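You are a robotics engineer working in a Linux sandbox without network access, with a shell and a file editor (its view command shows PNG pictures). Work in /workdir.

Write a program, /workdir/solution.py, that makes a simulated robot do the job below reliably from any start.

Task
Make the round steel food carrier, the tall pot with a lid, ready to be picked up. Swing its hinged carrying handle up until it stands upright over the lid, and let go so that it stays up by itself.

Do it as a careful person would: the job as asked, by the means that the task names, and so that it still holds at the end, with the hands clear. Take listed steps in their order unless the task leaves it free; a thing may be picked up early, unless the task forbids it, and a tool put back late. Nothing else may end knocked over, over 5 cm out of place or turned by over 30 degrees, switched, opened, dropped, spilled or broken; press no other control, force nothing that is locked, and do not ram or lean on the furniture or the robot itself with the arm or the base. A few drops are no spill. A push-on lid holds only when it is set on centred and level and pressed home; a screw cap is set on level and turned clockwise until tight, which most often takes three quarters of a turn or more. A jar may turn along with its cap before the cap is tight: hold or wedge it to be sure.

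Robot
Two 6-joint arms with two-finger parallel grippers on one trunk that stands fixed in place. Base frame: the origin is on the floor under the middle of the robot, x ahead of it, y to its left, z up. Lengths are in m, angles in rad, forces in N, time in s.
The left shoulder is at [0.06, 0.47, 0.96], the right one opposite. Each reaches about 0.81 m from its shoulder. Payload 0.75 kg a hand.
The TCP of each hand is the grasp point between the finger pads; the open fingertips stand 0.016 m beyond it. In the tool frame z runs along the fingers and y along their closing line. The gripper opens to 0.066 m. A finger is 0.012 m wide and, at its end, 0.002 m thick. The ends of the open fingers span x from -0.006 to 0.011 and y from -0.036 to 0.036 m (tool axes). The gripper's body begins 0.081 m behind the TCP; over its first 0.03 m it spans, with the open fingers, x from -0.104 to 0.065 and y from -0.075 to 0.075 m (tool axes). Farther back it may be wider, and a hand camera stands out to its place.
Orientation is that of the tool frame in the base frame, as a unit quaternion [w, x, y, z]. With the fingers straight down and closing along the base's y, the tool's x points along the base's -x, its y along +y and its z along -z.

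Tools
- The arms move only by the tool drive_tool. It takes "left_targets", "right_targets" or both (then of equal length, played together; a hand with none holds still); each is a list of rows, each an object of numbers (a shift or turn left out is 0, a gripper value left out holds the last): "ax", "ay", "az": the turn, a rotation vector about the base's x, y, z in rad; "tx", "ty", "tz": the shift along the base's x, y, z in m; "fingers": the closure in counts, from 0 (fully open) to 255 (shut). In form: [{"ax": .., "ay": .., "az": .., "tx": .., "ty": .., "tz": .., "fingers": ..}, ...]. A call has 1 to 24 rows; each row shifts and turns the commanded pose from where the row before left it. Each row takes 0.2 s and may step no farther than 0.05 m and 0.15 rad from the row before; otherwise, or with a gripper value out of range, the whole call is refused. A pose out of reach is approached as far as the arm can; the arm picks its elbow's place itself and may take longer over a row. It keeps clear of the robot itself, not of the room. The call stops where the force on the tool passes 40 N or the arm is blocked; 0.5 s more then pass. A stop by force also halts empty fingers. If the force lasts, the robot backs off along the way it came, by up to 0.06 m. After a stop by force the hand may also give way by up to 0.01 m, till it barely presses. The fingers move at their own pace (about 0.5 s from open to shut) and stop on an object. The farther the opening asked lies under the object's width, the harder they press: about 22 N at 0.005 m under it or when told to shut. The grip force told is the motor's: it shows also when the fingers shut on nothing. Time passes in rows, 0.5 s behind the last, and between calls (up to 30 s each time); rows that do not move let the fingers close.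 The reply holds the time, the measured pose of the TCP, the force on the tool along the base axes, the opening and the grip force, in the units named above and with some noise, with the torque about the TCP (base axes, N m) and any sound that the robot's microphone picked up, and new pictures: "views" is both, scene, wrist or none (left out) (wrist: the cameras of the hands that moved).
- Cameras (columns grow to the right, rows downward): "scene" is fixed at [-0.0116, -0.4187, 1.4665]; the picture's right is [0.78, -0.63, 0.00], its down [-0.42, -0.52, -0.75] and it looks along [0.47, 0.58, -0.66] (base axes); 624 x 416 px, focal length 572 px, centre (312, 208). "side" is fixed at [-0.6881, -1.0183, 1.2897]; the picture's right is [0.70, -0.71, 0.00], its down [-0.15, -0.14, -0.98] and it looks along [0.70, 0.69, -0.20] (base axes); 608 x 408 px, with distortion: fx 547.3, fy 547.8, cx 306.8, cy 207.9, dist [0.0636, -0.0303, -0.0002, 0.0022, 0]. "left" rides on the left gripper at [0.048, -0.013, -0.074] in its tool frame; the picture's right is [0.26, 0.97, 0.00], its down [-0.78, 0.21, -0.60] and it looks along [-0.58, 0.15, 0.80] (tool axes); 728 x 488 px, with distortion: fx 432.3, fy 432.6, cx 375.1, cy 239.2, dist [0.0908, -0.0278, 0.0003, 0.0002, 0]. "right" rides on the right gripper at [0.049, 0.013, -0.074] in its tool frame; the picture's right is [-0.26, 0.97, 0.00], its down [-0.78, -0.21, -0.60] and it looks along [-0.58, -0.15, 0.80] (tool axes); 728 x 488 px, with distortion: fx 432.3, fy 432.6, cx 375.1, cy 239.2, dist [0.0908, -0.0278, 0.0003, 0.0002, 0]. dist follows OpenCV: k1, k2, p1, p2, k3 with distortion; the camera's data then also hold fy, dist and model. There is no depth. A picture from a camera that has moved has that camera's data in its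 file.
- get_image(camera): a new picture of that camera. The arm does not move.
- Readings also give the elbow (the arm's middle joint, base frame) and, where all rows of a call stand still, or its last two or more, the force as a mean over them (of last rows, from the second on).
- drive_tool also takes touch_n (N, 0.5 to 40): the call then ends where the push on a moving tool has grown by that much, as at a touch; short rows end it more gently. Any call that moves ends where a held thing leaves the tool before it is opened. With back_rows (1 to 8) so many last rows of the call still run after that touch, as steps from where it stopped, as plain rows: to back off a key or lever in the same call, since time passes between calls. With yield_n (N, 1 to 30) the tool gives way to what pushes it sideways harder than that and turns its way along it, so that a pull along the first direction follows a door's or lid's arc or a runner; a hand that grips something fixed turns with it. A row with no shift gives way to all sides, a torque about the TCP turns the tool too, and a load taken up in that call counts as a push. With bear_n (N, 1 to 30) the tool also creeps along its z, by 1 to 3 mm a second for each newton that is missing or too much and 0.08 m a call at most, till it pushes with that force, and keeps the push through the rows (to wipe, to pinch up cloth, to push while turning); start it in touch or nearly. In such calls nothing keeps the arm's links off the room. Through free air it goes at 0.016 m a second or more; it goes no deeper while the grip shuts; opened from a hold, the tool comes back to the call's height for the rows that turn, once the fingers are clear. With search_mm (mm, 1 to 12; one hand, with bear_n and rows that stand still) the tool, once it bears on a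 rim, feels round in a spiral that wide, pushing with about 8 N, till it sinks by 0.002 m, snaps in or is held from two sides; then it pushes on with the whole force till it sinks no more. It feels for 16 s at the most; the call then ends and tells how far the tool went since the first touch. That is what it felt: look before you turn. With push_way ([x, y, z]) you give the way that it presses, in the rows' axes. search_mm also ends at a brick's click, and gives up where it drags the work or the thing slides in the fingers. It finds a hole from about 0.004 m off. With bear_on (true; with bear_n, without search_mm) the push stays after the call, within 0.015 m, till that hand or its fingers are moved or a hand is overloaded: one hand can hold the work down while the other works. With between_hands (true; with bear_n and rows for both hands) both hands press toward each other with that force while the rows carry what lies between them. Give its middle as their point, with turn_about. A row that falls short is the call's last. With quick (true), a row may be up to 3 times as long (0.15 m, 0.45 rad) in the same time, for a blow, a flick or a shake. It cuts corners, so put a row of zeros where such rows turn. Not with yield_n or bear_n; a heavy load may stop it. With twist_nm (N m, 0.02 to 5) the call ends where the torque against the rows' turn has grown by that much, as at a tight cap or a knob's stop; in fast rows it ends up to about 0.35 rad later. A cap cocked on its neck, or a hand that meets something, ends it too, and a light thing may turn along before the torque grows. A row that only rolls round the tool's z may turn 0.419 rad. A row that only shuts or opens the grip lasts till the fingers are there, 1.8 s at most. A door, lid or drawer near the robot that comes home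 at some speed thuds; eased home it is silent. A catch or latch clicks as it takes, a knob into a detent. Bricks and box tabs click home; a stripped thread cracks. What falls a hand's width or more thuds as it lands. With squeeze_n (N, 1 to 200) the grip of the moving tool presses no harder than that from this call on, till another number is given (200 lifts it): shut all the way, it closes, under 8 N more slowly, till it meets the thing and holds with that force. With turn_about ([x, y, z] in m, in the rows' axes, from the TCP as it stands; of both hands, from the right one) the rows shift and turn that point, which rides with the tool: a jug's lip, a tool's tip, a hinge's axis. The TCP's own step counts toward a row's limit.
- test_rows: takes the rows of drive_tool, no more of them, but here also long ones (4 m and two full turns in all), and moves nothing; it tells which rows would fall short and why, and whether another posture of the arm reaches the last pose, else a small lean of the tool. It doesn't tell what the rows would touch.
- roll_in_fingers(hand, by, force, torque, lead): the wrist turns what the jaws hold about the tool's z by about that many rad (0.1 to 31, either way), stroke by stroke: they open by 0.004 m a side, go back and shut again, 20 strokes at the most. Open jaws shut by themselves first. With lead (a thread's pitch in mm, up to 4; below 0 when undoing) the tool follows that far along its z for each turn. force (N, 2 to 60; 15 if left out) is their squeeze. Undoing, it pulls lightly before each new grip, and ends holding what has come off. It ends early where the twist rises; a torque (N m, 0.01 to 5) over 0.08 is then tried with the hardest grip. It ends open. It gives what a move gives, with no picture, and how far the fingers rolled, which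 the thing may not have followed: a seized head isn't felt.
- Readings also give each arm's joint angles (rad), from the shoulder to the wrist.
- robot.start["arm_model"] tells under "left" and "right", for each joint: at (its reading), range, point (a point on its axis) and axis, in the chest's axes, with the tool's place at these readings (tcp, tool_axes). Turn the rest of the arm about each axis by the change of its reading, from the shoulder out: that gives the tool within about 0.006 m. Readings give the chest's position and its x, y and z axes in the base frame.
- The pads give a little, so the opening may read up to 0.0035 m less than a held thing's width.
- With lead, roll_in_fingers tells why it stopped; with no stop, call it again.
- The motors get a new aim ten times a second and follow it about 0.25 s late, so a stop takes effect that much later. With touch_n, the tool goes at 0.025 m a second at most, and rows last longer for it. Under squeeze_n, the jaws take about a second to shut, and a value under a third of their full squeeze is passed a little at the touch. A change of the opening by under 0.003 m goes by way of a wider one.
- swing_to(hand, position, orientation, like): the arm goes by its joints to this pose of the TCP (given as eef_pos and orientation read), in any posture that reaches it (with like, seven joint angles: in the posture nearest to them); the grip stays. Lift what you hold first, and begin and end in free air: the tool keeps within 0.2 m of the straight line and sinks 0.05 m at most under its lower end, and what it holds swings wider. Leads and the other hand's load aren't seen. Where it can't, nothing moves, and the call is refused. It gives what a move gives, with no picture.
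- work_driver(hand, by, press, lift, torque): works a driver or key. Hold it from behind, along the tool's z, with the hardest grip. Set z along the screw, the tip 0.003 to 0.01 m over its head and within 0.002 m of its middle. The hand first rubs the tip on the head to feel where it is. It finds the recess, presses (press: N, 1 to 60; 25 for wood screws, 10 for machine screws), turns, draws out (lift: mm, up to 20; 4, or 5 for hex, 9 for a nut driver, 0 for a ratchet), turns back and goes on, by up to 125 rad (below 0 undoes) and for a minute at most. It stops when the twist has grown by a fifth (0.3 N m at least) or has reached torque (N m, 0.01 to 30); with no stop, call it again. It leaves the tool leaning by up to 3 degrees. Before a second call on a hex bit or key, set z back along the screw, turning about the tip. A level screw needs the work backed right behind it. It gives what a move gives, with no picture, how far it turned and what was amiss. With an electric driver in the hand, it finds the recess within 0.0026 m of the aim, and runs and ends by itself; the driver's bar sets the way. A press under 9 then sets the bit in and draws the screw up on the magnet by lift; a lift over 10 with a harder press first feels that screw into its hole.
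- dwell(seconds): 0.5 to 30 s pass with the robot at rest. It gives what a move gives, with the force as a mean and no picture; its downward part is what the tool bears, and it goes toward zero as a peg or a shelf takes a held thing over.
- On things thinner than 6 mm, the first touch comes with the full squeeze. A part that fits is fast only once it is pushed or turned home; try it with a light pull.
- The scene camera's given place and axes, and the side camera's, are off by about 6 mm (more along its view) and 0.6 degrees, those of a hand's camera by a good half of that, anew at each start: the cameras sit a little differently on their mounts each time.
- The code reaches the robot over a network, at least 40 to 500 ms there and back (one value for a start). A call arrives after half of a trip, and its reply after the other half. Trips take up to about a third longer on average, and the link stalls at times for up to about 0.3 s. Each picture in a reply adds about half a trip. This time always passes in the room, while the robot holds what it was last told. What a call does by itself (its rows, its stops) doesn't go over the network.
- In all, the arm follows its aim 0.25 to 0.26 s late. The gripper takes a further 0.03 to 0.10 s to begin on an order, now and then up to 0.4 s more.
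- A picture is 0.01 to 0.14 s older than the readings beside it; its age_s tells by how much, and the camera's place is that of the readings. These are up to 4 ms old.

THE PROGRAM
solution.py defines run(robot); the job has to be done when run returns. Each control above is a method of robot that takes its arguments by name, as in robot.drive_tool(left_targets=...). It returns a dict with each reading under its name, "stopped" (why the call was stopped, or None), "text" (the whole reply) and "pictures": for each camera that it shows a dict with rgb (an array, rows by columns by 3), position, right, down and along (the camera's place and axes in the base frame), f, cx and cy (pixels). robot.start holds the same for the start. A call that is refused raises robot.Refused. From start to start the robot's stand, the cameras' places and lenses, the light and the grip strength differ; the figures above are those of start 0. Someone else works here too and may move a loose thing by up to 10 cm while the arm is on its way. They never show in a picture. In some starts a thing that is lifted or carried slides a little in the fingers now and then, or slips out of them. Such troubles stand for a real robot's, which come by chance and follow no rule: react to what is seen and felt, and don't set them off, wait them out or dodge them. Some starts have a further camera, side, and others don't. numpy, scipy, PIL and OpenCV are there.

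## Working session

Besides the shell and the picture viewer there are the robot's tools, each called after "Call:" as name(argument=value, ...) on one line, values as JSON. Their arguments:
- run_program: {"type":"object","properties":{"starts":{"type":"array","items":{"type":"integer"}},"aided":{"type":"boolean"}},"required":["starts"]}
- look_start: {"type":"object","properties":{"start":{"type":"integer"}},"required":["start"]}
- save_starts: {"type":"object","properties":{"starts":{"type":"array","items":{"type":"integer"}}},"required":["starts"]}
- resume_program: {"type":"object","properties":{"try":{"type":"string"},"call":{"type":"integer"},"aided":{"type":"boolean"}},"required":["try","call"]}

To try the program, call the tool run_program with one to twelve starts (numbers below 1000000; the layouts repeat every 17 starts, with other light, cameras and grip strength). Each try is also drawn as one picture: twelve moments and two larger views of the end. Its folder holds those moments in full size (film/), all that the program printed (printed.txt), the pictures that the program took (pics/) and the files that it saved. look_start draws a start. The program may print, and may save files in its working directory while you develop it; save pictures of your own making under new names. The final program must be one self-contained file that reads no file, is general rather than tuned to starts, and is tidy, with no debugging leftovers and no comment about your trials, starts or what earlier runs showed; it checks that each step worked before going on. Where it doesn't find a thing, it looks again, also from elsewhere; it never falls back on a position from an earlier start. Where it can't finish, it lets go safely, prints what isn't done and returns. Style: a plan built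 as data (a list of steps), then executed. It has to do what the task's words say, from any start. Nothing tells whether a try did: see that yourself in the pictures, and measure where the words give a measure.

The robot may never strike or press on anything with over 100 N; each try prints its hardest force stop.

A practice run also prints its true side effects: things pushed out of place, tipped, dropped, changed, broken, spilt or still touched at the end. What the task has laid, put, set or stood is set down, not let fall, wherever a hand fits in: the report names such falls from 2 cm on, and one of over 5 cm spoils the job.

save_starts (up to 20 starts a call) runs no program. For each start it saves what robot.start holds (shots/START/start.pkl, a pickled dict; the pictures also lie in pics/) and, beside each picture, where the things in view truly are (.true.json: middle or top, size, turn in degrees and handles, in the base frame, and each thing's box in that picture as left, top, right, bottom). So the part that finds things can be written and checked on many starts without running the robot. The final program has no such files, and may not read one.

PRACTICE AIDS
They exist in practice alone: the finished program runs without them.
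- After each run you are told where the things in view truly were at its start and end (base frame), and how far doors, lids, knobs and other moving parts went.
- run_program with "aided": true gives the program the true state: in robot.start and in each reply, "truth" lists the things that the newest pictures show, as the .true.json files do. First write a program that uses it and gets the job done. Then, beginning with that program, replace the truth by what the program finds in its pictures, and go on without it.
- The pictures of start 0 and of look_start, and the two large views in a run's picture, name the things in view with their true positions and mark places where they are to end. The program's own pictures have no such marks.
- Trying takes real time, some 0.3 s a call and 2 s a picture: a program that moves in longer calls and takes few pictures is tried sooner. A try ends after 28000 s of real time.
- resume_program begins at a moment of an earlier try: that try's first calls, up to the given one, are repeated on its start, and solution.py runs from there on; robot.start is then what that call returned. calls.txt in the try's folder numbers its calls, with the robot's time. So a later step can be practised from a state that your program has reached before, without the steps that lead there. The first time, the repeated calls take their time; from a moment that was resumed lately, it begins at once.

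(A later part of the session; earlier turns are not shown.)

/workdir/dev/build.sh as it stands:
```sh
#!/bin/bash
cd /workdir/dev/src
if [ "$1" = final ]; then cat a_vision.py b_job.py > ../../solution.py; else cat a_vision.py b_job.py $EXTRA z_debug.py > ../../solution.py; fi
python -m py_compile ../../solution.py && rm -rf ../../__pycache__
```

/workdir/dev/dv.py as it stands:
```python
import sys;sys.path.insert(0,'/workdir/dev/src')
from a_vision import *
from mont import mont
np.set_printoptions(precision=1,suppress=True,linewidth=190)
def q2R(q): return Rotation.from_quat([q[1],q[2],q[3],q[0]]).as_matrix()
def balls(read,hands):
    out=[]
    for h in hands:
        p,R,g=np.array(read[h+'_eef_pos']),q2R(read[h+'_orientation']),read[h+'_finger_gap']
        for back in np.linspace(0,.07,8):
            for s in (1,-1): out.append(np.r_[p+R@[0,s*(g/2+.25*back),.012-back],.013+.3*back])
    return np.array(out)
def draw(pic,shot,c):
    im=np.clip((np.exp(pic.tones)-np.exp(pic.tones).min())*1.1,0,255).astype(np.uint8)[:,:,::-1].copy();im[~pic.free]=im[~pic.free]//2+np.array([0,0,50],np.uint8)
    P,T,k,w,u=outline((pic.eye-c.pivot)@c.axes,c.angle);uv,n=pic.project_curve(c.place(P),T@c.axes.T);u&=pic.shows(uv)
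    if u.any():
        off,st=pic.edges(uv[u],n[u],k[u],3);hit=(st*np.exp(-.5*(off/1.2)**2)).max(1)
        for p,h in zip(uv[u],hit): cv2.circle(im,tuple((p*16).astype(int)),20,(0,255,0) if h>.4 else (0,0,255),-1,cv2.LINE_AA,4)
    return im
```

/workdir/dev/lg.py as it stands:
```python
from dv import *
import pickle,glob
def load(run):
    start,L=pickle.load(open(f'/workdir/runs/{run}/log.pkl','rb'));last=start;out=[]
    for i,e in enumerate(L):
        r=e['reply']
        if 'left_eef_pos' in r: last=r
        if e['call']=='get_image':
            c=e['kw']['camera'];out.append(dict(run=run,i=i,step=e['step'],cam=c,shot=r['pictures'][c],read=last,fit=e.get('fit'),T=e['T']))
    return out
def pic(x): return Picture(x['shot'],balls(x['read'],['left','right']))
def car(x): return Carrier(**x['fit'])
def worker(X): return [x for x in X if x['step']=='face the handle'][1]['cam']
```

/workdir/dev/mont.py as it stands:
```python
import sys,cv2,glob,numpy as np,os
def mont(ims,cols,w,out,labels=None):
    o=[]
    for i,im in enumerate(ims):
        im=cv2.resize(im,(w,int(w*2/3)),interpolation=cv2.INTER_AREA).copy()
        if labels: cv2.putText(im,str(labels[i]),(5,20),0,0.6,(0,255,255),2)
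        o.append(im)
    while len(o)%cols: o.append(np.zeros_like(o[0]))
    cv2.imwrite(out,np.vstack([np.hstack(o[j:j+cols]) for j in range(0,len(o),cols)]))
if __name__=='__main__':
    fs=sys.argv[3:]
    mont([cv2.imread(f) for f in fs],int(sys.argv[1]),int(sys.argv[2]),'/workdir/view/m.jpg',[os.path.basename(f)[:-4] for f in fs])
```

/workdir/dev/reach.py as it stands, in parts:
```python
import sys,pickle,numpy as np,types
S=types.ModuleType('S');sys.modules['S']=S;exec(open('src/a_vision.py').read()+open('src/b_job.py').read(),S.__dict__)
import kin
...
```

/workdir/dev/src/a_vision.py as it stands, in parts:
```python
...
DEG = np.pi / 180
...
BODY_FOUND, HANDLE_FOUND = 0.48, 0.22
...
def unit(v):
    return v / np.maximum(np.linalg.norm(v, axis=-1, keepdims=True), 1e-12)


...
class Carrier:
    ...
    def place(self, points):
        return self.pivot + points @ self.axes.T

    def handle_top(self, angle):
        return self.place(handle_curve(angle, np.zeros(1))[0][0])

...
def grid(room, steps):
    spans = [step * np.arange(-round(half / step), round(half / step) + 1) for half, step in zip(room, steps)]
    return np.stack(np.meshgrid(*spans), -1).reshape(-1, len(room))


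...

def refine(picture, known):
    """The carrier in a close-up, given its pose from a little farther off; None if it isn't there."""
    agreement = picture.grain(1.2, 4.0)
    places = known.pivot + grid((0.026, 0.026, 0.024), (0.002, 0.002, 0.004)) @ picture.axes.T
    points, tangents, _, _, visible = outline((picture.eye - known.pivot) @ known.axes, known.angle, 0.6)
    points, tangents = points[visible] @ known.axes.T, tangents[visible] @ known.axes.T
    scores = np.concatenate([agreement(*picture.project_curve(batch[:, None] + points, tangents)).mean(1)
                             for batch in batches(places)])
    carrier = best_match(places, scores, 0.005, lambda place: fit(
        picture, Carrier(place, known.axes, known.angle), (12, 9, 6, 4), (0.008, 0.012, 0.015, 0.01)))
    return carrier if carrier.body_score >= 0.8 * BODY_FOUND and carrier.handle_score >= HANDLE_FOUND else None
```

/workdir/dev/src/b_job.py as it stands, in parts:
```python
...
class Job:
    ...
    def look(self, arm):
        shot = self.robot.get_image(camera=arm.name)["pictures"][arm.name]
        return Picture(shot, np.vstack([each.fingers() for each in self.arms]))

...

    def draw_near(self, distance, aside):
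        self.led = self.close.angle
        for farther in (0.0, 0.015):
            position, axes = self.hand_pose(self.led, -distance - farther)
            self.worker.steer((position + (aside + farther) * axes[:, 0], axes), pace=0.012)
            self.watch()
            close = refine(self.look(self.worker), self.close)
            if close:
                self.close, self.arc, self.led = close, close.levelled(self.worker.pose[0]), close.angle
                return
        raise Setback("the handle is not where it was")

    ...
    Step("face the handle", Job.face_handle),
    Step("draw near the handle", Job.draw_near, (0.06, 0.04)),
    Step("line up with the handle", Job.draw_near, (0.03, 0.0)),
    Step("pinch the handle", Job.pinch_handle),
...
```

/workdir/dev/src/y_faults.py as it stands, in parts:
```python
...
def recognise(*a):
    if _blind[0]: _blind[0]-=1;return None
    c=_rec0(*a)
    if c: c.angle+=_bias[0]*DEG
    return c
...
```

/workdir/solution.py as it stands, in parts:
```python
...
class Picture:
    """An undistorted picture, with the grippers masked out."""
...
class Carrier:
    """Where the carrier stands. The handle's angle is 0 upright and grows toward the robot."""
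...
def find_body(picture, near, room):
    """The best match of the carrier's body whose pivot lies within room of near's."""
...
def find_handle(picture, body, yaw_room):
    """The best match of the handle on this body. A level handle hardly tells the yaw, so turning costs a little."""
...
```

View /workdir/runs/014_start1777/film.png

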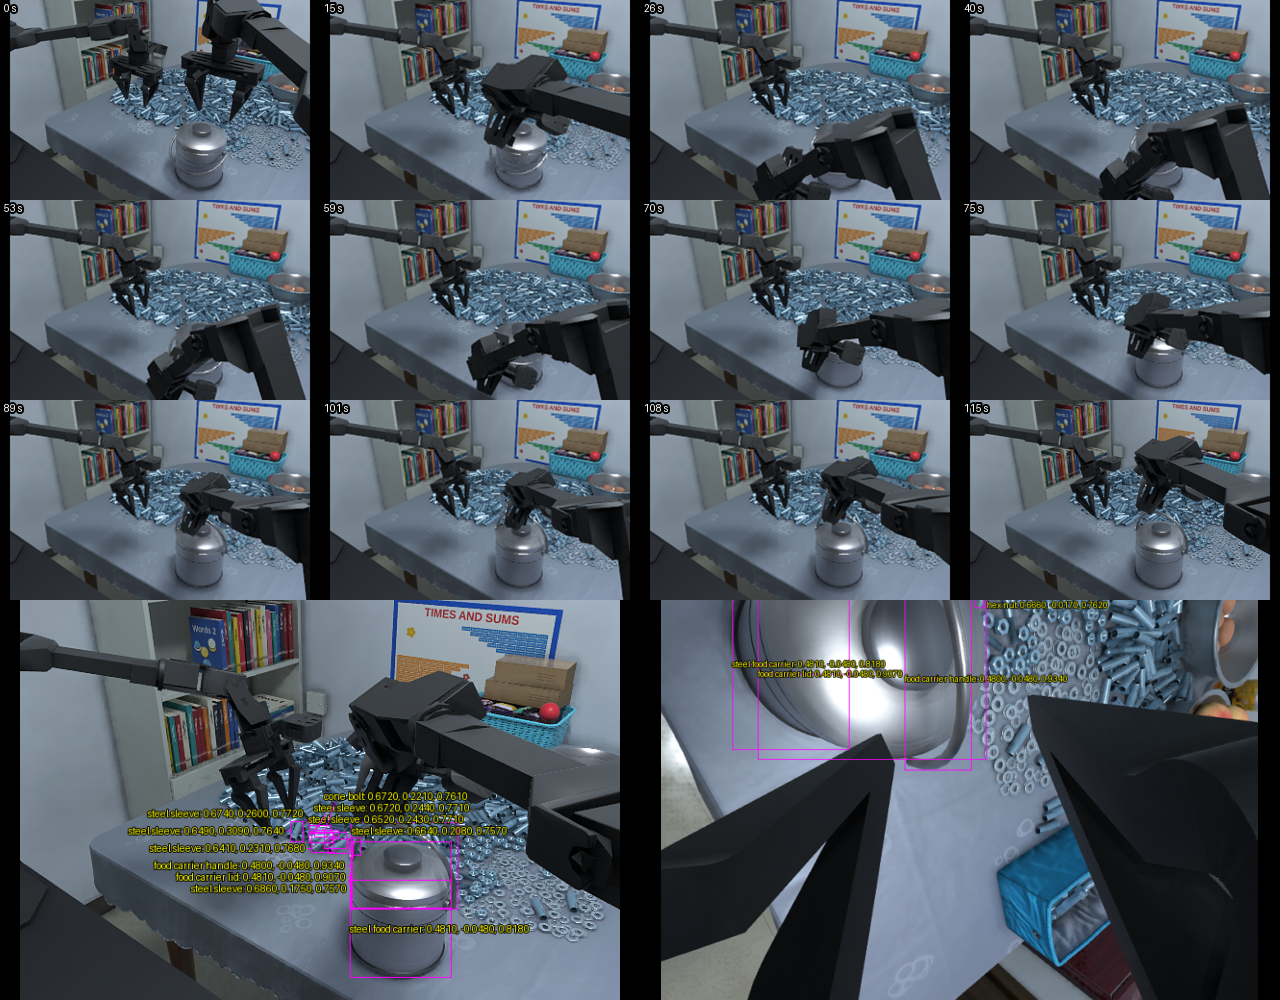

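Call:
run_program(starts=[52,990,5040,65537,161803,299792,362880,524287,602214,785398])

```text
start 52: the program ran to its end; ended at 173 s after 86 calls; force stops 0; side effects: none; picture: runs/015_start52/film.png
truly, at the start (base frame, m): food carrier handle middle [0.471, 0.05, 0.843], turned to 114.0 degrees (shut 114.0, open 0.0); food carrier lid middle [0.53, 0.05, 0.907], turned -90.0 degrees; steel food carrier middle [0.53, 0.05, 0.818], turned -90.0 degrees
truly, at the end (base frame, m): food carrier handle middle [0.572, 0.043, 0.934], turned to 0.2 degrees (shut 114.0, open 0.0); food carrier lid middle [0.572, 0.043, 0.907], turned -82.0 degrees; steel food carrier middle [0.572, 0.043, 0.818], turned -82.0 degrees; washer middle [0.678, -0.05, 0.755], turned -54.0 degrees; washer middle [0.676, -0.048, 0.753], turned -67.0 degrees; washer middle [0.677, -0.047, 0.751], turned -84.0 degrees; washer middle [0.696, -0.063, 0.751], turned -45.0 degrees; washer middle [0.708, -0.105, 0.751], turned -44.0 degrees; washer middle [0.707, -0.082, 0.753], turned -87.0 degrees; washer middle [0.712, -0.105, 0.753], turned -46.0 degrees; hex nut middle [0.686, -0.028, 0.756], turned -35.0 degrees; washer middle [0.718, -0.126, 0.755], turned -68.0 degrees; washer middle [0.721, -0.128, 0.753], turned -54.0 degrees; washer middle [0.687, -0.027, 0.751], turned -37.0 degrees; washer middle [0.721, -0.147, 0.751], turned -41.0 degrees; washer middle [0.676, -0.008, 0.751], turned -47.0 degrees
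truly, parts that move: food carrier handle turns from 114 (shut) to 0 (open) degrees: 114 at the start, 0.2 to 114 on the way, 0.2 at the end
Could not pinch the handle: the fingers missed the handle.
The handle stands by itself, 0.3 degrees from upright.

start 990: the program ran to its end; ended at 124 s after 58 calls; force stops 0; side effects: none; picture: runs/015_start990/film.png
truly, at the start (base frame, m): food carrier handle middle [0.471, 0.05, 0.843], turned to 114.0 degrees (shut 114.0, open 0.0); food carrier lid middle [0.53, 0.05, 0.907], turned -90.0 degrees; steel food carrier middle [0.53, 0.05, 0.818], turned -90.0 degrees
truly, at the end (base frame, m): food carrier handle middle [0.537, 0.047, 0.934], turned to -0.4 degrees (shut 114.0, open 0.0); food carrier lid middle [0.537, 0.047, 0.907], turned -91.0 degrees; steel food carrier middle [0.537, 0.047, 0.818], turned -91.0 degrees; washer middle [0.678, -0.05, 0.755], turned -54.0 degrees; washer middle [0.676, -0.048, 0.753], turned -67.0 degrees; washer middle [0.677, -0.047, 0.751], turned -84.0 degrees; hex nut middle [0.686, -0.028, 0.756], turned -35.0 degrees; washer middle [0.696, -0.063, 0.751], turned -45.0 degrees; washer middle [0.676, -0.008, 0.751], turned -47.0 degrees; washer middle [0.708, -0.105, 0.751], turned -44.0 degrees; washer middle [0.687, -0.027, 0.751], turned -37.0 degrees; washer middle [0.707, -0.082, 0.753], turned -87.0 degrees; washer middle [0.68, -0.004, 0.755], turned -87.0 degrees; washer middle [0.678, -0.002, 0.753], turned -49.0 degrees; washer middle [0.712, -0.105, 0.753], turned -46.0 degrees; washer middle [0.718, -0.126, 0.755], turned -68.0 degrees
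truly, parts that move: food carrier handle turns from 114 (shut) to 0 (open) degrees: 114 at the start, -0.4 to 114 on the way, -0.4 at the end
The handle stands by itself, 0.9 degrees from upright.

start 5040: the program ran to its end; ended at 102 s after 55 calls; force stops 0; side effects: none; picture: runs/015_start5040/film.png
truly, at the start (base frame, m): food carrier handle middle [0.471, 0.0, 0.843], turned to 114.0 degrees (shut 114.0, open 0.0); food carrier lid middle [0.53, 0.0, 0.907], turned -90.0 degrees; steel food carrier middle [0.53, 0.0, 0.818], turned -90.0 degrees
truly, at the end (base frame, m): food carrier handle middle [0.526, 0.003, 0.934], turned to 0.5 degrees (shut 114.0, open 0.0); food carrier lid middle [0.527, 0.003, 0.907], turned -91.0 degrees; steel food carrier middle [0.527, 0.003, 0.818], turned -91.0 degrees; washer middle [0.672, 0.027, 0.751], turned -62.0 degrees; hex nut middle [0.69, 0.038, 0.754], turned -53.0 degrees; washer middle [0.703, 0.061, 0.751], turned -42.0 degrees; hex nut middle [0.716, 0.033, 0.762], turned -59.0 degrees; cone bolt middle [0.754, 0.144, 0.763], turned 24.0 degrees; washer middle [0.677, -0.02, 0.755], turned -67.0 degrees; hex nut middle [0.713, 0.028, 0.754], turned -67.0 degrees; hex nut middle [0.693, -0.002, 0.754], turned -66.0 degrees; steel sleeve middle [0.682, 0.4, 0.763], turned -65.0 degrees; hex nut middle [0.729, 0.04, 0.754], turned -75.0 degrees; hex nut middle [0.696, -0.021, 0.762], turned -65.0 degrees; washer middle [0.751, 0.064, 0.759], turned -71.0 degrees; cone bolt middle [0.779, 0.182, 0.768], turned 91.0 degrees
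truly, parts that move: food carrier handle turns from 114 (shut) to 0 (open) degrees: 114 at the start, 0.5 to 114 on the way, 0.5 at the end
The handle stands by itself, 0.2 degrees from upright.

start 65537: the program ran to its end; ended at 119 s after 54 calls; force stops 0; side effects: none; picture: runs/015_start65537/film.png
truly, at the start (base frame, m): food carrier handle middle [0.471, 0.0, 0.843], turned to 114.0 degrees (shut 114.0, open 0.0); food carrier lid middle [0.53, 0.0, 0.907], turned -90.0 degrees; steel food carrier middle [0.53, 0.0, 0.818], turned -90.0 degrees
truly, at the end (base frame, m): food carrier handle middle [0.53, 0.0, 0.934], turned to 0.6 degrees (shut 114.0, open 0.0); food carrier lid middle [0.531, 0.0, 0.907], turned -90.0 degrees; steel food carrier middle [0.531, 0.0, 0.818], turned -90.0 degrees; washer middle [0.678, -0.1, 0.755], turned -54.0 degrees; washer middle [0.676, -0.098, 0.753], turned -67.0 degrees; washer middle [0.677, -0.097, 0.751], turned -84.0 degrees; hex nut middle [0.686, -0.077, 0.756], turned -35.0 degrees; washer middle [0.696, -0.113, 0.751], turned -45.0 degrees; washer middle [0.708, -0.155, 0.751], turned -44.0 degrees; washer middle [0.707, -0.132, 0.753], turned -87.0 degrees; washer middle [0.676, -0.058, 0.751], turned -47.0 degrees; washer middle [0.687, -0.077, 0.751], turned -37.0 degrees; washer middle [0.712, -0.154, 0.753], turned -46.0 degrees; washer middle [0.68, -0.054, 0.755], turned -87.0 degrees; washer middle [0.678, -0.052, 0.753], turned -49.0 degrees; washer middle [0.712, -0.129, 0.751], turned -63.0 degrees
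truly, parts that move: food carrier handle turns from 114 (shut) to 0 (open) degrees: 114 at the start, 0.6 to 114 on the way, 0.6 at the end
The handle stands by itself, 0.3 degrees from upright.

start 161803: the program ran to its end; ended at 98 s after 54 calls; force stops 0; side effects: none; picture: runs/015_start161803/film.png
truly, at the start (base frame, m): food carrier handle middle [0.471, 0.0, 0.843], turned to 114.0 degrees (shut 114.0, open 0.0); food carrier lid middle [0.53, 0.0, 0.907], turned -90.0 degrees; steel food carrier middle [0.53, 0.0, 0.818], turned -90.0 degrees; washer middle [0.678, -0.1, 0.755], turned -54.0 degrees; washer middle [0.676, -0.098, 0.753], turned -67.0 degrees; washer middle [0.677, -0.097, 0.751], turned -84.0 degrees
truly, at the end (base frame, m): food carrier handle middle [0.532, 0.001, 0.934], turned to -0.3 degrees (shut 114.0, open 0.0); food carrier lid middle [0.531, 0.001, 0.907], turned -91.0 degrees; steel food carrier middle [0.531, 0.001, 0.818], turned -91.0 degrees; steel sleeve middle [0.691, 0.281, 0.768], turned 128.0 degrees; steel sleeve middle [0.702, 0.293, 0.771], turned 48.0 degrees; cone bolt middle [0.718, 0.183, 0.756], turned 47.0 degrees; washer middle [0.672, 0.027, 0.751], turned -62.0 degrees; hex nut middle [0.69, 0.038, 0.754], turned -53.0 degrees; washer middle [0.703, 0.061, 0.751], turned -42.0 degrees; steel sleeve middle [0.724, 0.31, 0.772], turned -126.0 degrees; steel sleeve middle [0.699, 0.359, 0.764], turned 114.0 degrees; buried steel sleeve middle [0.722, 0.327, 0.763], turned 101.0 degrees; hex nut middle [0.716, 0.033, 0.762], turned -59.0 degrees; cone bolt middle [0.754, 0.144, 0.763], turned 24.0 degrees; buried steel sleeve middle [0.713, 0.34, 0.757], turned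 86.0 degrees; hex nut middle [0.713, 0.028, 0.754], turned -67.0 degrees
truly, parts that move: food carrier handle turns from 114 (shut) to 0 (open) degrees: 114 at the start, -0.3 to 114 on the way, -0.3 at the end
The handle stands by itself, 0.5 degrees from upright.

start 299792: the program ran to its end; ended at 102 s after 54 calls; force stops 0; side effects: none; picture: runs/015_start299792/film.png
truly, at the start (base frame, m): food carrier handle middle [0.471, 0.0, 0.843], turned to 114.0 degrees (shut 114.0, open 0.0); food carrier lid middle [0.53, 0.0, 0.907], turned -90.0 degrees; steel food carrier middle [0.53, 0.0, 0.818], turned -90.0 degrees
truly, at the end (base frame, m): food carrier handle middle [0.53, -0.002, 0.934], turned to 0.8 degrees (shut 114.0, open 0.0); food carrier lid middle [0.531, -0.002, 0.907], turned -89.0 degrees; steel food carrier middle [0.531, -0.002, 0.818], turned -89.0 degrees; washer middle [0.678, -0.1, 0.755], turned -54.0 degrees; washer middle [0.676, -0.098, 0.753], turned -67.0 degrees; washer middle [0.677, -0.097, 0.751], turned -84.0 degrees; hex nut middle [0.686, -0.077, 0.756], turned -35.0 degrees; washer middle [0.696, -0.113, 0.751], turned -45.0 degrees; washer middle [0.708, -0.155, 0.751], turned -44.0 degrees; washer middle [0.707, -0.132, 0.753], turned -87.0 degrees; washer middle [0.712, -0.154, 0.753], turned -46.0 degrees; washer middle [0.676, -0.058, 0.751], turned -47.0 degrees; washer middle [0.687, -0.077, 0.751], turned -37.0 degrees; washer middle [0.68, -0.054, 0.755], turned -87.0 degrees; washer middle [0.678, -0.052, 0.753], turned -49.0 degrees; washer middle [0.712, -0.129, 0.751], turned -63.0 degrees
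truly, parts that move: food carrier handle turns from 114 (shut) to 0 (open) degrees: 114 at the start, 0.8 to 114 on the way, 0.8 at the end
The handle stands by itself, 0.5 degrees from upright.

start 362880: the program ran to its end; ended at 116 s after 55 calls; force stops 0; side effects: none; picture: runs/015_start362880/film.png
truly, at the start (base frame, m): food carrier handle middle [0.471, 0.0, 0.843], turned to 114.0 degrees (shut 114.0, open 0.0); food carrier lid middle [0.53, 0.0, 0.907], turned -90.0 degrees; steel food carrier middle [0.53, 0.0, 0.818], turned -90.0 degrees; washer middle [0.678, -0.1, 0.755], turned -54.0 degrees; washer middle [0.676, -0.098, 0.753], turned -67.0 degrees; washer middle [0.677, -0.097, 0.751], turned -84.0 degrees; washer middle [0.676, -0.058, 0.751], turned -47.0 degrees; washer middle [0.68, -0.054, 0.755], turned -87.0 degrees
truly, at the end (base frame, m): food carrier handle middle [0.53, -0.002, 0.934], turned to -0.8 degrees (shut 114.0, open 0.0); food carrier lid middle [0.529, -0.002, 0.907], turned -90.0 degrees; steel food carrier middle [0.529, -0.002, 0.818], turned -90.0 degrees; washer middle [0.678, -0.1, 0.755], turned -54.0 degrees; washer middle [0.676, -0.098, 0.753], turned -67.0 degrees; washer middle [0.677, -0.097, 0.751], turned -84.0 degrees; hex nut middle [0.686, -0.077, 0.756], turned -35.0 degrees; washer middle [0.696, -0.113, 0.751], turned -45.0 degrees; washer middle [0.676, -0.058, 0.751], turned -47.0 degrees; washer middle [0.687, -0.077, 0.751], turned -37.0 degrees; washer middle [0.68, -0.054, 0.755], turned -87.0 degrees; washer middle [0.707, -0.132, 0.753], turned -87.0 degrees; washer middle [0.708, -0.155, 0.751], turned -44.0 degrees; washer middle [0.678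, -0.052, 0.753], turned -49.0 degrees; washer middle [0.712, -0.154, 0.753], turned -46.0 degrees; washer middle [0.718, -0.176, 0.755], turned -68.0 degrees
truly, parts that move: food carrier handle turns from 114 (shut) to 0 (open) degrees: 114 at the start, -0.8 to 114 on the way, -0.8 at the end
The handle stands by itself, 1.2 degrees from upright.

start 524287: the program ran to its end; ended at 110 s after 54 calls; force stops 0; side effects: none; picture: runs/015_start524287/film.png
truly, at the start (base frame, m): food carrier handle middle [0.471, 0.05, 0.843], turned to 114.0 degrees (shut 114.0, open 0.0); food carrier lid middle [0.53, 0.05, 0.907], turned -90.0 degrees; steel food carrier middle [0.53, 0.05, 0.818], turned -90.0 degrees
truly, at the end (base frame, m): food carrier handle middle [0.529, 0.047, 0.934], turned to 0.5 degrees (shut 114.0, open 0.0); food carrier lid middle [0.53, 0.047, 0.907], turned -91.0 degrees; steel food carrier middle [0.53, 0.047, 0.818], turned -91.0 degrees; washer middle [0.678, -0.05, 0.755], turned -54.0 degrees; washer middle [0.676, -0.048, 0.753], turned -67.0 degrees; washer middle [0.677, -0.047, 0.751], turned -84.0 degrees; hex nut middle [0.686, -0.027, 0.756], turned -35.0 degrees; washer middle [0.696, -0.063, 0.751], turned -45.0 degrees; washer middle [0.676, -0.008, 0.751], turned -47.0 degrees; washer middle [0.708, -0.105, 0.751], turned -44.0 degrees; washer middle [0.707, -0.082, 0.753], turned -87.0 degrees; washer middle [0.687, -0.027, 0.751], turned -37.0 degrees; washer middle [0.68, -0.004, 0.755], turned -87.0 degrees; washer middle [0.712, -0.104, 0.753], turned -46.0 degrees; washer middle [0.678, -0.002, 0.753], turned -49.0 degrees; washer middle [0.718, -0.126, 0.755],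 turned -68.0 degrees
truly, parts that move: food carrier handle turns from 114 (shut) to 0 (open) degrees: 114 at the start, 0.5 to 114 on the way, 0.5 at the end
The handle stands by itself, 0.2 degrees from upright.

start 602214: the program ran to its end; ended at 103 s after 54 calls; force stops 0; side effects: none; picture: runs/015_start602214/film.png
truly, at the start (base frame, m): food carrier handle middle [0.421, -0.05, 0.843], turned to 114.0 degrees (shut 114.0, open 0.0); food carrier lid middle [0.48, -0.05, 0.907], turned -90.0 degrees; steel food carrier middle [0.48, -0.05, 0.818], turned -90.0 degrees; steel sleeve middle [0.641, 0.231, 0.768], turned 128.0 degrees; steel sleeve middle [0.652, 0.243, 0.771], turned 48.0 degrees; cone bolt middle [0.668, 0.133, 0.756], turned 47.0 degrees; buried steel sleeve middle [0.654, 0.24, 0.757], turned 64.0 degrees; steel sleeve middle [0.664, 0.208, 0.757], turned -96.0 degrees
truly, at the end (base frame, m): food carrier handle middle [0.481, -0.05, 0.934], turned to 0.2 degrees (shut 114.0, open 0.0); food carrier lid middle [0.481, -0.05, 0.907], turned -89.0 degrees; steel food carrier middle [0.481, -0.05, 0.818], turned -89.0 degrees; washer middle [0.622, -0.023, 0.751], turned -62.0 degrees; hex nut middle [0.64, -0.012, 0.754], turned -53.0 degrees; washer middle [0.653, 0.011, 0.751], turned -42.0 degrees; steel sleeve middle [0.649, 0.309, 0.764], turned 114.0 degrees; hex nut middle [0.666, -0.017, 0.762], turned -59.0 degrees; cone bolt middle [0.704, 0.094, 0.763], turned 24.0 degrees; buried steel sleeve middle [0.663, 0.29, 0.757], turned 86.0 degrees; hex nut middle [0.663, -0.022, 0.754], turned -67.0 degrees; steel sleeve middle [0.632, 0.35, 0.763], turned -65.0 degrees; hex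 nut middle [0.679, -0.01, 0.754], turned -75.0 degrees; buried steel sleeve middle [0.65, 0.329, 0.757], turned -53.0 degrees; steel sleeve middle [0.662, 0.333, 0.774], turned -119.0 degrees; buried steel sleeve middle [0.683, 0.299, 0.77], turned -79.0 degrees
truly, parts that move: food carrier handle turns from 114 (shut) to 0 (open) degrees: 114 at the start, 0.2 to 114 on the way, 0.2 at the end
The handle stands by itself, 0.1 degrees from upright.

start 785398: the program ran to its end; ended at 127 s after 56 calls; force stops 0; side effects: none; picture: runs/015_start785398/film.png
truly, at the start (base frame, m): food carrier handle middle [0.471, 0.0, 0.843], turned to 114.0 degrees (shut 114.0, open 0.0); food carrier lid middle [0.53, 0.0, 0.907], turned -90.0 degrees; steel food carrier middle [0.53, 0.0, 0.818], turned -90.0 degrees
truly, at the end (base frame, m): food carrier handle middle [0.53, -0.002, 0.934], turned to 0.2 degrees (shut 114.0, open 0.0); food carrier lid middle [0.531, -0.002, 0.907], turned -88.0 degrees; steel food carrier middle [0.531, -0.002, 0.818], turned -88.0 degrees; washer middle [0.678, -0.1, 0.755], turned -54.0 degrees; washer middle [0.676, -0.098, 0.753], turned -67.0 degrees; washer middle [0.677, -0.097, 0.751], turned -84.0 degrees; hex nut middle [0.686, -0.077, 0.756], turned -35.0 degrees; washer middle [0.696, -0.113, 0.751], turned -45.0 degrees; washer middle [0.708, -0.155, 0.751], turned -44.0 degrees; washer middle [0.676, -0.058, 0.751], turned -47.0 degrees; washer middle [0.707, -0.132, 0.753], turned -87.0 degrees; washer middle [0.687, -0.077, 0.751], turned -37.0 degrees; washer middle [0.68, -0.054, 0.755], turned -87.0 degrees; washer middle [0.712, -0.154, 0.753], turned -46.0 degrees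; washer middle [0.678, -0.052, 0.753], turned -49.0 degrees; washer middle [0.718, -0.176, 0.755], turned -68.0 degrees
truly, parts that move: food carrier handle turns from 114 (shut) to 0 (open) degrees: 114 at the start, 0.2 to 114 on the way, 0.2 at the end
The handle stands by itself, 0.2 degrees from upright.
```

```bash
cd /workdir; md5sum solution.py; grep -nE "open\(|pickle|truth|debug|trial" solution.py; cat runs/014_*/printed.txt runs/015_*/printed.txt | grep -v "^The handle stands"
```

```text
917215b8fe5ec925bdfd31fc9afbbc46  solution.py
Could not pinch the handle: the fingers missed the handle.
```

```bash
cd /workdir; cat > dev/refit2.py <<'E'
import cv2,numpy as np,json,sys,glob,os
sys.dont_write_bytecode=True
sys.path.insert(0,'/workdir')
import solution as S
from PIL import Image
d=sys.argv[1]+'/pics/'
for f in sorted(glob.glob(d+'*_'+sys.argv[2]+'.png'))[1:]:
    j=json.load(open(f[:-4]+'.json'));j['rgb']=np.array(Image.open(f).convert('RGB'))
    P=S.Picture(j,np.array([[0,0,-5,0.01]]))
    b=S.find_body(P,S.Carrier(np.array([0.54,0.04,0.87])),(0.09,0.09,0.04));c=S.find_handle(P,b,20*S.DEG)
    print(os.path.basename(f),'b %.2f h %.2f angle %.1f'%(b.body_score,c.handle_score,c.angle/S.DEG),np.round(c.pivot*1000),'yaw %.0f'%(c.yaw/S.DEG))
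E
python dev/refit2.py runs/015_start52 right; ls runs/015_start52/pics/*left.png | xargs -n1 basename | tr '\n' ' '; echo; head -58 runs/015_start52/calls.txt | awk '{printf "%s:%s ",$1,substr($4,1,3)}'
```

```text
006_right.png b 0.67 h 0.74 angle 114.3 [532.  59. 873.] yaw -1
010_right.png b 0.66 h 0.71 angle 114.3 [532.  59. 873.] yaw -1
014_right.png b 0.67 h 0.70 angle 114.3 [532.  59. 873.] yaw -1
018_right.png b 0.67 h 0.73 angle 114.3 [532.  59. 873.] yaw -1
021_right.png b 0.67 h 0.71 angle 114.3 [532.  59. 873.] yaw -1
047_right.png b 0.65 h 0.63 angle 114.2 [557.  56. 873.] yaw 4
051_right.png b 0.65 h 0.63 angle 114.2 [558.  56. 874.] yaw 4
055_right.png b 0.66 h 0.61 angle 114.3 [557.  56. 873.] yaw 4
059_right.png b 0.67 h 0.62 angle 114.1 [557.  56. 873.] yaw 4
068_right.png b 0.61 h 0.37 angle 114.0 [564.  54. 873.] yaw 6
076_right.png b 0.63 h 0.45 angle 91.9 [564.  53. 873.] yaw 4
082_right.png b 0.67 h 0.37 angle 58.7 [574.  53. 873.] yaw 9
087_right.png b 0.64 h 0.45 angle 33.4 [574.  53. 873.] yaw 8
092_right.png b 0.63 h 0.42 angle 13.3 [574.  53. 872.] yaw 8
095_right.png b 0.65 h 0.36 angle 1.7 [574.  53. 872.] yaw 8
098_right.png b 0.64 h 0.38 angle 0.1 [574.  53. 872.] yaw 8
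100_right.png b 0.64 h 0.37 angle -0.2 [574.  53. 872.] yaw 8
107_right.png b 0.65 h 0.38 angle -0.3 [574.  53. 873.] yaw 8
110_right.png b 0.65 h 0.38 angle -0.3 [574.  53. 873.] yaw 8
000_left.png 003_left.png 011_left.png 015_left.png 019_left.png 022_left.png 044_left.png 052_left.png 056_left.png 060_left.png 
1:swi 2:swi 3:get 4:dri 5:get 6:swi 7:dri 8:get 9:get 10:dri 11:get 12:get 13:dri 14:get 15:get 16:dri 17:get 18:get 19:dri 20:dri 21:dri 22:dri 23:dri 24:dri 25:dri 26:dri 27:dri 28:dri 29:dri 30:dri 31:dri 32:swi 33:swi 34:get 35:dri 36:get 37:swi 38:dri 39:get 40:get 41:dri 42:get 43:get 44:dri 45:get 46:get 47:dri 48:dri 49:dri 50:dri 51:dri 52:get 53:dri 54:dri 55:dri 56:dri 57:dri 58:get 
```

```bash
cd /workdir; python - <<'E'
import cv2,numpy as np
d='runs/015_start52/pics/'
def L(n): 
    im=cv2.resize(cv2.imread(d+n+'.png'),(485,325));cv2.putText(im,n,(5,20),0,0.7,(0,255,255),2);return im
def Z(n):
    im=cv2.resize(cv2.imread(d+n+'.png')[130:380,230:603],(485,325));cv2.putText(im,n,(5,20),0,0.7,(0,255,255),2);return im
cv2.imwrite('view/m.jpg',np.vstack([np.hstack([L(n) for n in('015_left','019_left','022_left')]),np.hstack([L('060_left'),Z('068_right'),Z('082_right')])]))
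E
```

```text
(no output)
```

View /workdir/view/m.jpg

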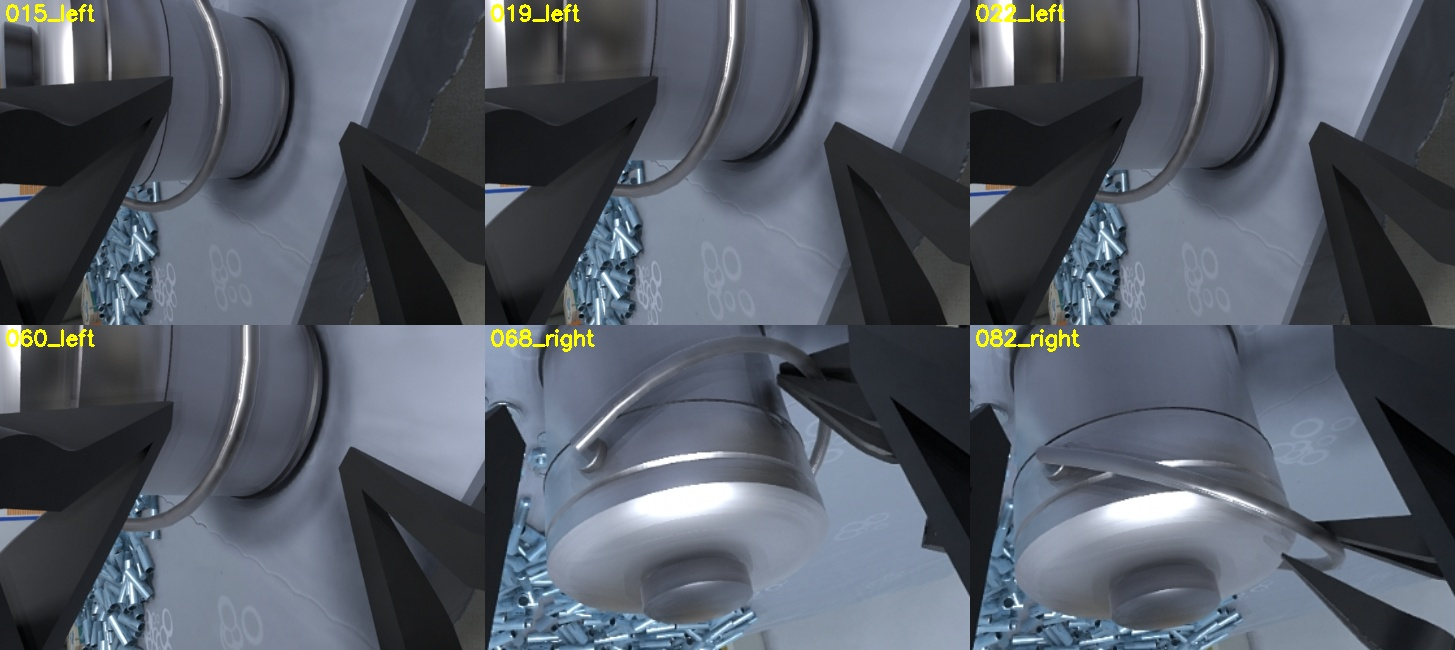

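```bash
cd /workdir/dev; cat > t14.py <<'E'
from dv import *
import json,glob,a_vision as V
from PIL import Image
def getpic(run,n,hand):
    d=f'/workdir/runs/{run}/pics/';j=json.load(open(d+f'{n}_{hand}.json'));j['rgb']=np.array(Image.open(d+f'{n}_{hand}.png').convert('RGB'))
    s=1 if hand=='right' else -1
    M=np.array([[-.26*s,.97,0],[-.78,-.21*s,-.6],[-.58,-.15*s,.8]]).T
    R=Rotation.from_matrix(np.c_[j['right'],j['down'],j['along']]@np.linalg.inv(M));p=np.array(j['position'])-R.apply([.0485,.013*s,-.074])
    read={hand+'_eef_pos':p,hand+'_orientation':np.roll(R.as_quat(),1),hand+'_finger_gap':.066}
    return Picture(j,balls(read,[hand])),p,R.as_matrix()
def show(c): return 'None' if c is None else f"p {c.pivot*1000} r {np.degrees(Rotation.from_matrix(c.axes).as_rotvec())} th {c.angle/DEG:.1f} b {c.body_score:.2f} w {c.handle_score:.2f}"
_bm=V.best_match
def bm(places,scores,apart,f):
    sc=np.array(scores)
    def g(p):
        c=f(p)
        if VERB[0]: print('      cand g %.2f'%sc[np.argmin(np.linalg.norm(places-p,axis=1))],show(c))
        return c
    return _bm(places,scores,apart,g)
V.best_match=bm;VERB=[0]
if __name__=='__main__':
  for seq in (['011','015','019','022'],['052','056','060']):
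    c=None
    for n in seq:
        P,p,R=getpic('015_start52',n,'left');VERB[0]=n in('019','022')
        r=recognise(P,Carrier(np.array([.54,.05,.87])),(.06,.06,.045),20*DEG) if c is None else refine(P,c)
        c=r or c;print(n,show(r),'tcp',p*1000,'top in tool',(c.handle_top(c.angle)-p)@R*1000)
E
python t14.py
```

```text
011 p [529.9  60.2 858.9] r [-0.4  0.1  1.9] th 113.1 b 0.60 w 0.59 tcp [393.   13.6 954.9] top in tool [-65.5  97.9  91.5]
015 p [533.3  63.2 860.9] r [-0.5 -0.4  2. ] th 113.6 b 0.70 w 0.42 tcp [358.8  38.  858. ] top in tool [-44.5  -5.8  78.6]
      cand g 0.23 p [547.8  67.2 851.6] r [-0.4  0.4  2.2] th 113.1 b 0.37 w 0.19
      cand g 0.22 p [556.4  76.1 852.1] r [-0.8 -0.8  1.8] th 113.6 b 0.18 w 0.20
      cand g 0.22 p [539.6  65.1 859.6] r [-1.2  0.2  1.8] th 113.3 b 0.42 w 0.38
      cand g 0.22 p [521.7  62.3 836.7] r [-0.6 -0.6  2. ] th 113.7 b 0.33 w 0.14
      cand g 0.21 p [518.1  69.5 836.3] r [-0.7  0.1  1.9] th 113.5 b 0.22 w 0.05
      cand g 0.20 p [550.1  68.5 848.4] r [-0.6 -0.1  2. ] th 113.2 b 0.33 w 0.18
019 p [539.6  65.1 859.6] r [-1.2  0.2  1.8] th 113.3 b 0.42 w 0.38 tcp [399.1  72.7 839.2] top in tool [-1.4 -3.6 49.8]
      cand g 0.26 p [554.8  73.7 846.7] r [-1.4  0.7  2. ] th 113.1 b 0.27 w 0.13
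      cand g 0.26 p [548.4  71.8 853.4] r [-1.5  0.8  2. ] th 113.2 b 0.25 w 0.31
      cand g 0.26 p [534.7  63.1 861.8] r [-1.  -0.4  1.5] th 113.2 b 0.63 w 0.38
      cand g 0.25 p [534.7  63.1 861.8] r [-1.  -0.4  1.5] th 113.1 b 0.63 w 0.37
      cand g 0.25 p [553.   72.  846.7] r [-1.3  0.9  2.1] th 112.9 b 0.30 w 0.12
      cand g 0.25 p [534.6  63.1 861.8] r [-1.  -0.4  1.5] th 113.1 b 0.63 w 0.38
022 p [534.7  63.1 861.8] r [-1.  -0.4  1.5] th 113.2 b 0.63 w 0.38 tcp [383.   59.1 845.8] top in tool [-16.8  -5.4  58.5]
052 p [555.3  56.4 859.4] r [-0.4 -0.1  7.3] th 113.3 b 0.57 w 0.52 tcp [418.7  14.3 956.7] top in tool [-59.5  97.3  94.1]
056 p [558.6  59.6 860.6] r [-0.5 -0.4  7.1] th 113.6 b 0.68 w 0.40 tcp [384.7  26.1 857.1] top in tool [-44.4  -7.4  78.3]
060 p [567.2  61.8 856.6] r [-0.5 -0.3  7.2] th 113.1 b 0.44 w 0.37 tcp [424.   61.7 838.6] top in tool [-2.7 -2.3 54.4]
```

```bash
cd /workdir/dev; cat > t15.py <<'E'
from lg import *
import os
A=[];B=[]
for run in [r for r in sorted(os.listdir('../runs')) if r[:3] in('006','007','008','009','012','013') and r!='007_start10']:
    X=load(run);prev=None
    for k,x in enumerate(X):
        if not x['fit'] or k==0 or x['step']!=X[k-1]['step'] or x['cam']==X[k-1]['cam']: continue
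        if x['step']=='face the handle': prev=car(x);w=x['cam']
        elif x['step'][:4] in('draw','line') and prev is not None and x['cam']==w:
            c=car(x);s=x['shot'];ray=unit(prev.place(np.array([-.07,0,-.04]))-s['position']);d=(c.pivot-prev.pivot)*1000
            (A if x['step'][:4]=='draw' else B).append((d@ray,np.linalg.norm(d-(d@ray)*ray),c.body_score*100));prev=c
for n,M in(('near',A),('line',B)):
    M=np.array(M);print(n,len(M),'depth',np.sort(M[:,0])[[0,1,2,len(M)//2,-3,-2,-1]],'lat',np.sort(M[:,1])[[len(M)//2,-3,-2,-1]],'body',np.sort(M[:,2])[:4])
E
python t15.py
```

```text
near 53 depth [-7.8 -6.6 -5.9  2.7  9.1 11.2 11.5] lat [ 5.4 13.9 15.  15. ] body [59.8 61.2 61.2 61.5]
line 53 depth [-2.  -0.7 -0.6  0.7  1.7  2.   2.3] lat [2.7 7.4 7.7 7.8] body [51.7 55.5 56.5 56.9]
```

```bash
cd /workdir/dev; cp ../solution.py solution_v2.py; python - <<'E'
def edit(p,pairs):
    s=open(p).read()
    for o,n in pairs:
        assert s.count(o)==1,o
        s=s.replace(o,n)
    open(p,'w').write(s)
edit('src/a_vision.py',[
('''def refine(picture, known):
    """The carrier in a close-up, given its pose from a little farther off; None if it isn't there."""
''','''def refine(picture, known, sideways, depthways):
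    """The carrier in a close-up, this near to its pose as seen from farther off; None if it isn't there."""
'''),
("grid((0.026, 0.026, 0.024), (0.002","grid((sideways, sideways, depthways), (0.002"),
('''    return carrier if carrier.body_score >= 0.8 * BODY_FOUND and carrier.handle_score >= HANDLE_FOUND else None
''','''    if carrier.body_score < 0.8 * BODY_FOUND or carrier.handle_score < HANDLE_FOUND:
        return None
    # A close-up shows too little of the outline to be trusted with the distance.
    ray = unit(carrier.handle_top(carrier.angle) - picture.eye)
    deeper = ray @ (carrier.handle_top(carrier.angle) - known.handle_top(known.angle))
    carrier.pivot = carrier.pivot - ray * (deeper - np.clip(deeper, -depthways, depthways))
    return carrier
''')])
edit('src/b_job.py',[
("def draw_near(self, distance, aside):","def draw_near(self, distance, aside, room):"),
("refine(self.look(self.worker), self.close)","refine(self.look(self.worker), self.close, *room)"),
("Job.draw_near, (0.06, 0.04))","Job.draw_near, (0.06, 0.04, (0.026, 0.02)))"),
("Job.draw_near, (0.03, 0.0))","Job.draw_near, (0.03, 0.0, (0.016, 0.002)))")])
E
cat > t16.py <<'E'
from t14 import *
from lg import load,pic,car
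import os,multiprocessing as mp
def fromlog(run):
    X=load(run);prev=None;out=[]
    for k,x in enumerate(X):
        if k==0 or x['step']!=X[k-1]['step'] or x['cam']==X[k-1]['cam']: continue
        if x['step']=='face the handle' and x['fit']: prev=car(x);w=x['cam']
        elif x['step'][:4] in('draw','line') and prev is not None and x['cam']==w and x['fit']:
            c=refine(pic(x),prev,*((.026,.02) if x['step'][:4]=='draw' else (.016,.002)));o=car(x)
            out.append((run,x['step'][:4],99 if c is None else np.linalg.norm(c.handle_top(c.angle)-o.handle_top(o.angle))*1000,c and c.body_score));prev=c or prev
    return out
def frompics(run):
    fs=sorted(os.path.basename(f)[:-4] for f in glob.glob(f'/workdir/runs/{run}/pics/*.png') if f[-8:-4] in('left','ight'))
    watcher=fs[-1].split('_')[1];W=[f.split('_') for f in fs if not f.endswith(watcher) and int(f[:3])>8][:3]
    c=None;out=[]
    for k,(n,h) in enumerate(W):
        P,p,R=getpic(run,n,h)
        r=recognise(P,Carrier(np.array([.51,0,.87])),(.09,.09,.045),20*DEG) if k==0 else refine(P,c,*[0,(.026,.02),(.016,.002)][k])
        if r is None: return (run,k,None)
        if k: out+=[(r.pivot-c.pivot)@unit(c.handle_top(c.angle)-P.eye)*1000,r.body_score*100]
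        c=r
    return (run,*out)
if __name__=='__main__':
    for seq in (['011','015','019','022'],['052','056','060']):
        c=None
        for k,n in enumerate(seq):
            P,p,R=getpic('015_start52',n,'left')
            r=recognise(P,Carrier(np.array([.54,.05,.87])),(.06,.06,.045),20*DEG) if c is None else refine(P,c,*((.026,.02) if k==1 else (.016,.002)))
            c=r or c;print(n,show(r))
    runs=sorted(os.listdir('../runs'))
    with mp.Pool(2) as p:
        R=sum(p.map(fromlog,[r for r in runs if r[:3] in('006','007','009','012','013') and r!='007_start10']),[])
        print(len(R),[(a,b,round(c,1)) for a,b,c,d in sorted(R,key=lambda r:-r[2])[:5]])
        Q=p.map(frompics,[r for r in runs if r[:3] in('010','011','014','015')])
    print([q for q in Q if q[2] is None]);M=np.array([q[1:] for q in Q if q[2] is not None]);print(len(M),M.min(0),M.max(0))
E
OMP_NUM_THREADS=1 OPENBLAS_NUM_THREADS=1 timeout 570 python t16.py
```

```text
011 p [529.9  60.2 858.9] r [-0.4  0.1  1.9] th 113.1 b 0.60 w 0.59
015 p [533.3  63.2 860.9] r [-0.5 -0.4  2. ] th 113.6 b 0.70 w 0.42
019 p [535.8  62.8 862. ] r [-1.  -0.3  1.6] th 113.3 b 0.57 w 0.38
022 p [534.6  63.  861.8] r [-0.9 -0.4  1.3] th 113.0 b 0.64 w 0.38
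052 p [555.3  56.4 859.4] r [-0.4 -0.1  7.3] th 113.3 b 0.57 w 0.52
056 p [558.6  59.6 860.6] r [-0.5 -0.4  7.1] th 113.6 b 0.68 w 0.40
060 p [560.6  58.9 862.2] r [-0.8 -0.5  7. ] th 113.9 b 0.67 w 0.31
70 [('009_start117', 'line', np.float64(2.2)), ('007_start11', 'draw', np.float64(1.4)), ('007_start11', 'line', np.float64(0.6)), ('006_start7', 'draw', np.float64(0.5)), ('007_start0', 'draw', np.float64(0.4))]
[('011_start223606', 0, None)]
45 [-8.6 60.  -0.7 56.3] [11.3 78.9  1.3 76.1]
```

```bash
cd /workdir/dev; ./build.sh final; md5sum ../solution.py; awk 'length>120' ../solution.py; grep -nE "open\(|pickle|truth|debug|trial" ../solution.py
```

```text
91a9392b6008772d8aabd9963c8b3cd6  ../solution.py
```

Call:
run_program(starts=[52])

```text
start 52: the program ran to its end; ended at 102 s after 55 calls; force stops 0; side effects: none; picture: runs/016_start52/film.png
truly, at the start (base frame, m): food carrier handle middle [0.471, 0.05, 0.843], turned to 114.0 degrees (shut 114.0, open 0.0); food carrier lid middle [0.53, 0.05, 0.907], turned -90.0 degrees; steel food carrier middle [0.53, 0.05, 0.818], turned -90.0 degrees
truly, at the end (base frame, m): food carrier handle middle [0.533, 0.046, 0.934], turned to -0.3 degrees (shut 114.0, open 0.0); food carrier lid middle [0.532, 0.046, 0.907], turned -89.0 degrees; steel food carrier middle [0.532, 0.046, 0.818], turned -89.0 degrees; washer middle [0.678, -0.05, 0.755], turned -54.0 degrees; washer middle [0.676, -0.048, 0.753], turned -67.0 degrees; washer middle [0.677, -0.047, 0.751], turned -84.0 degrees; washer middle [0.696, -0.063, 0.751], turned -45.0 degrees; hex nut middle [0.686, -0.028, 0.756], turned -35.0 degrees; washer middle [0.708, -0.105, 0.751], turned -44.0 degrees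; washer middle [0.707, -0.082, 0.753], turned -87.0 degrees; washer middle [0.712, -0.105, 0.753], turned -46.0 degrees; washer middle [0.676, -0.008, 0.751], turned -47.0 degrees; washer middle [0.687, -0.027, 0.751], turned -37.0 degrees; washer middle [0.718, -0.126, 0.755], turned -68.0 degrees; washer middle [0.68, -0.004, 0.755], turned -87.0 degrees; washer middle [0.678, -0.002, 0.753], turned -49.0 degrees
truly, parts that move: food carrier handle turns from 114 (shut) to 0 (open) degrees: 114 at the start, -0.3 to 114 on the way, -0.3 at the end
The handle stands by itself, 0.6 degrees from upright.
```

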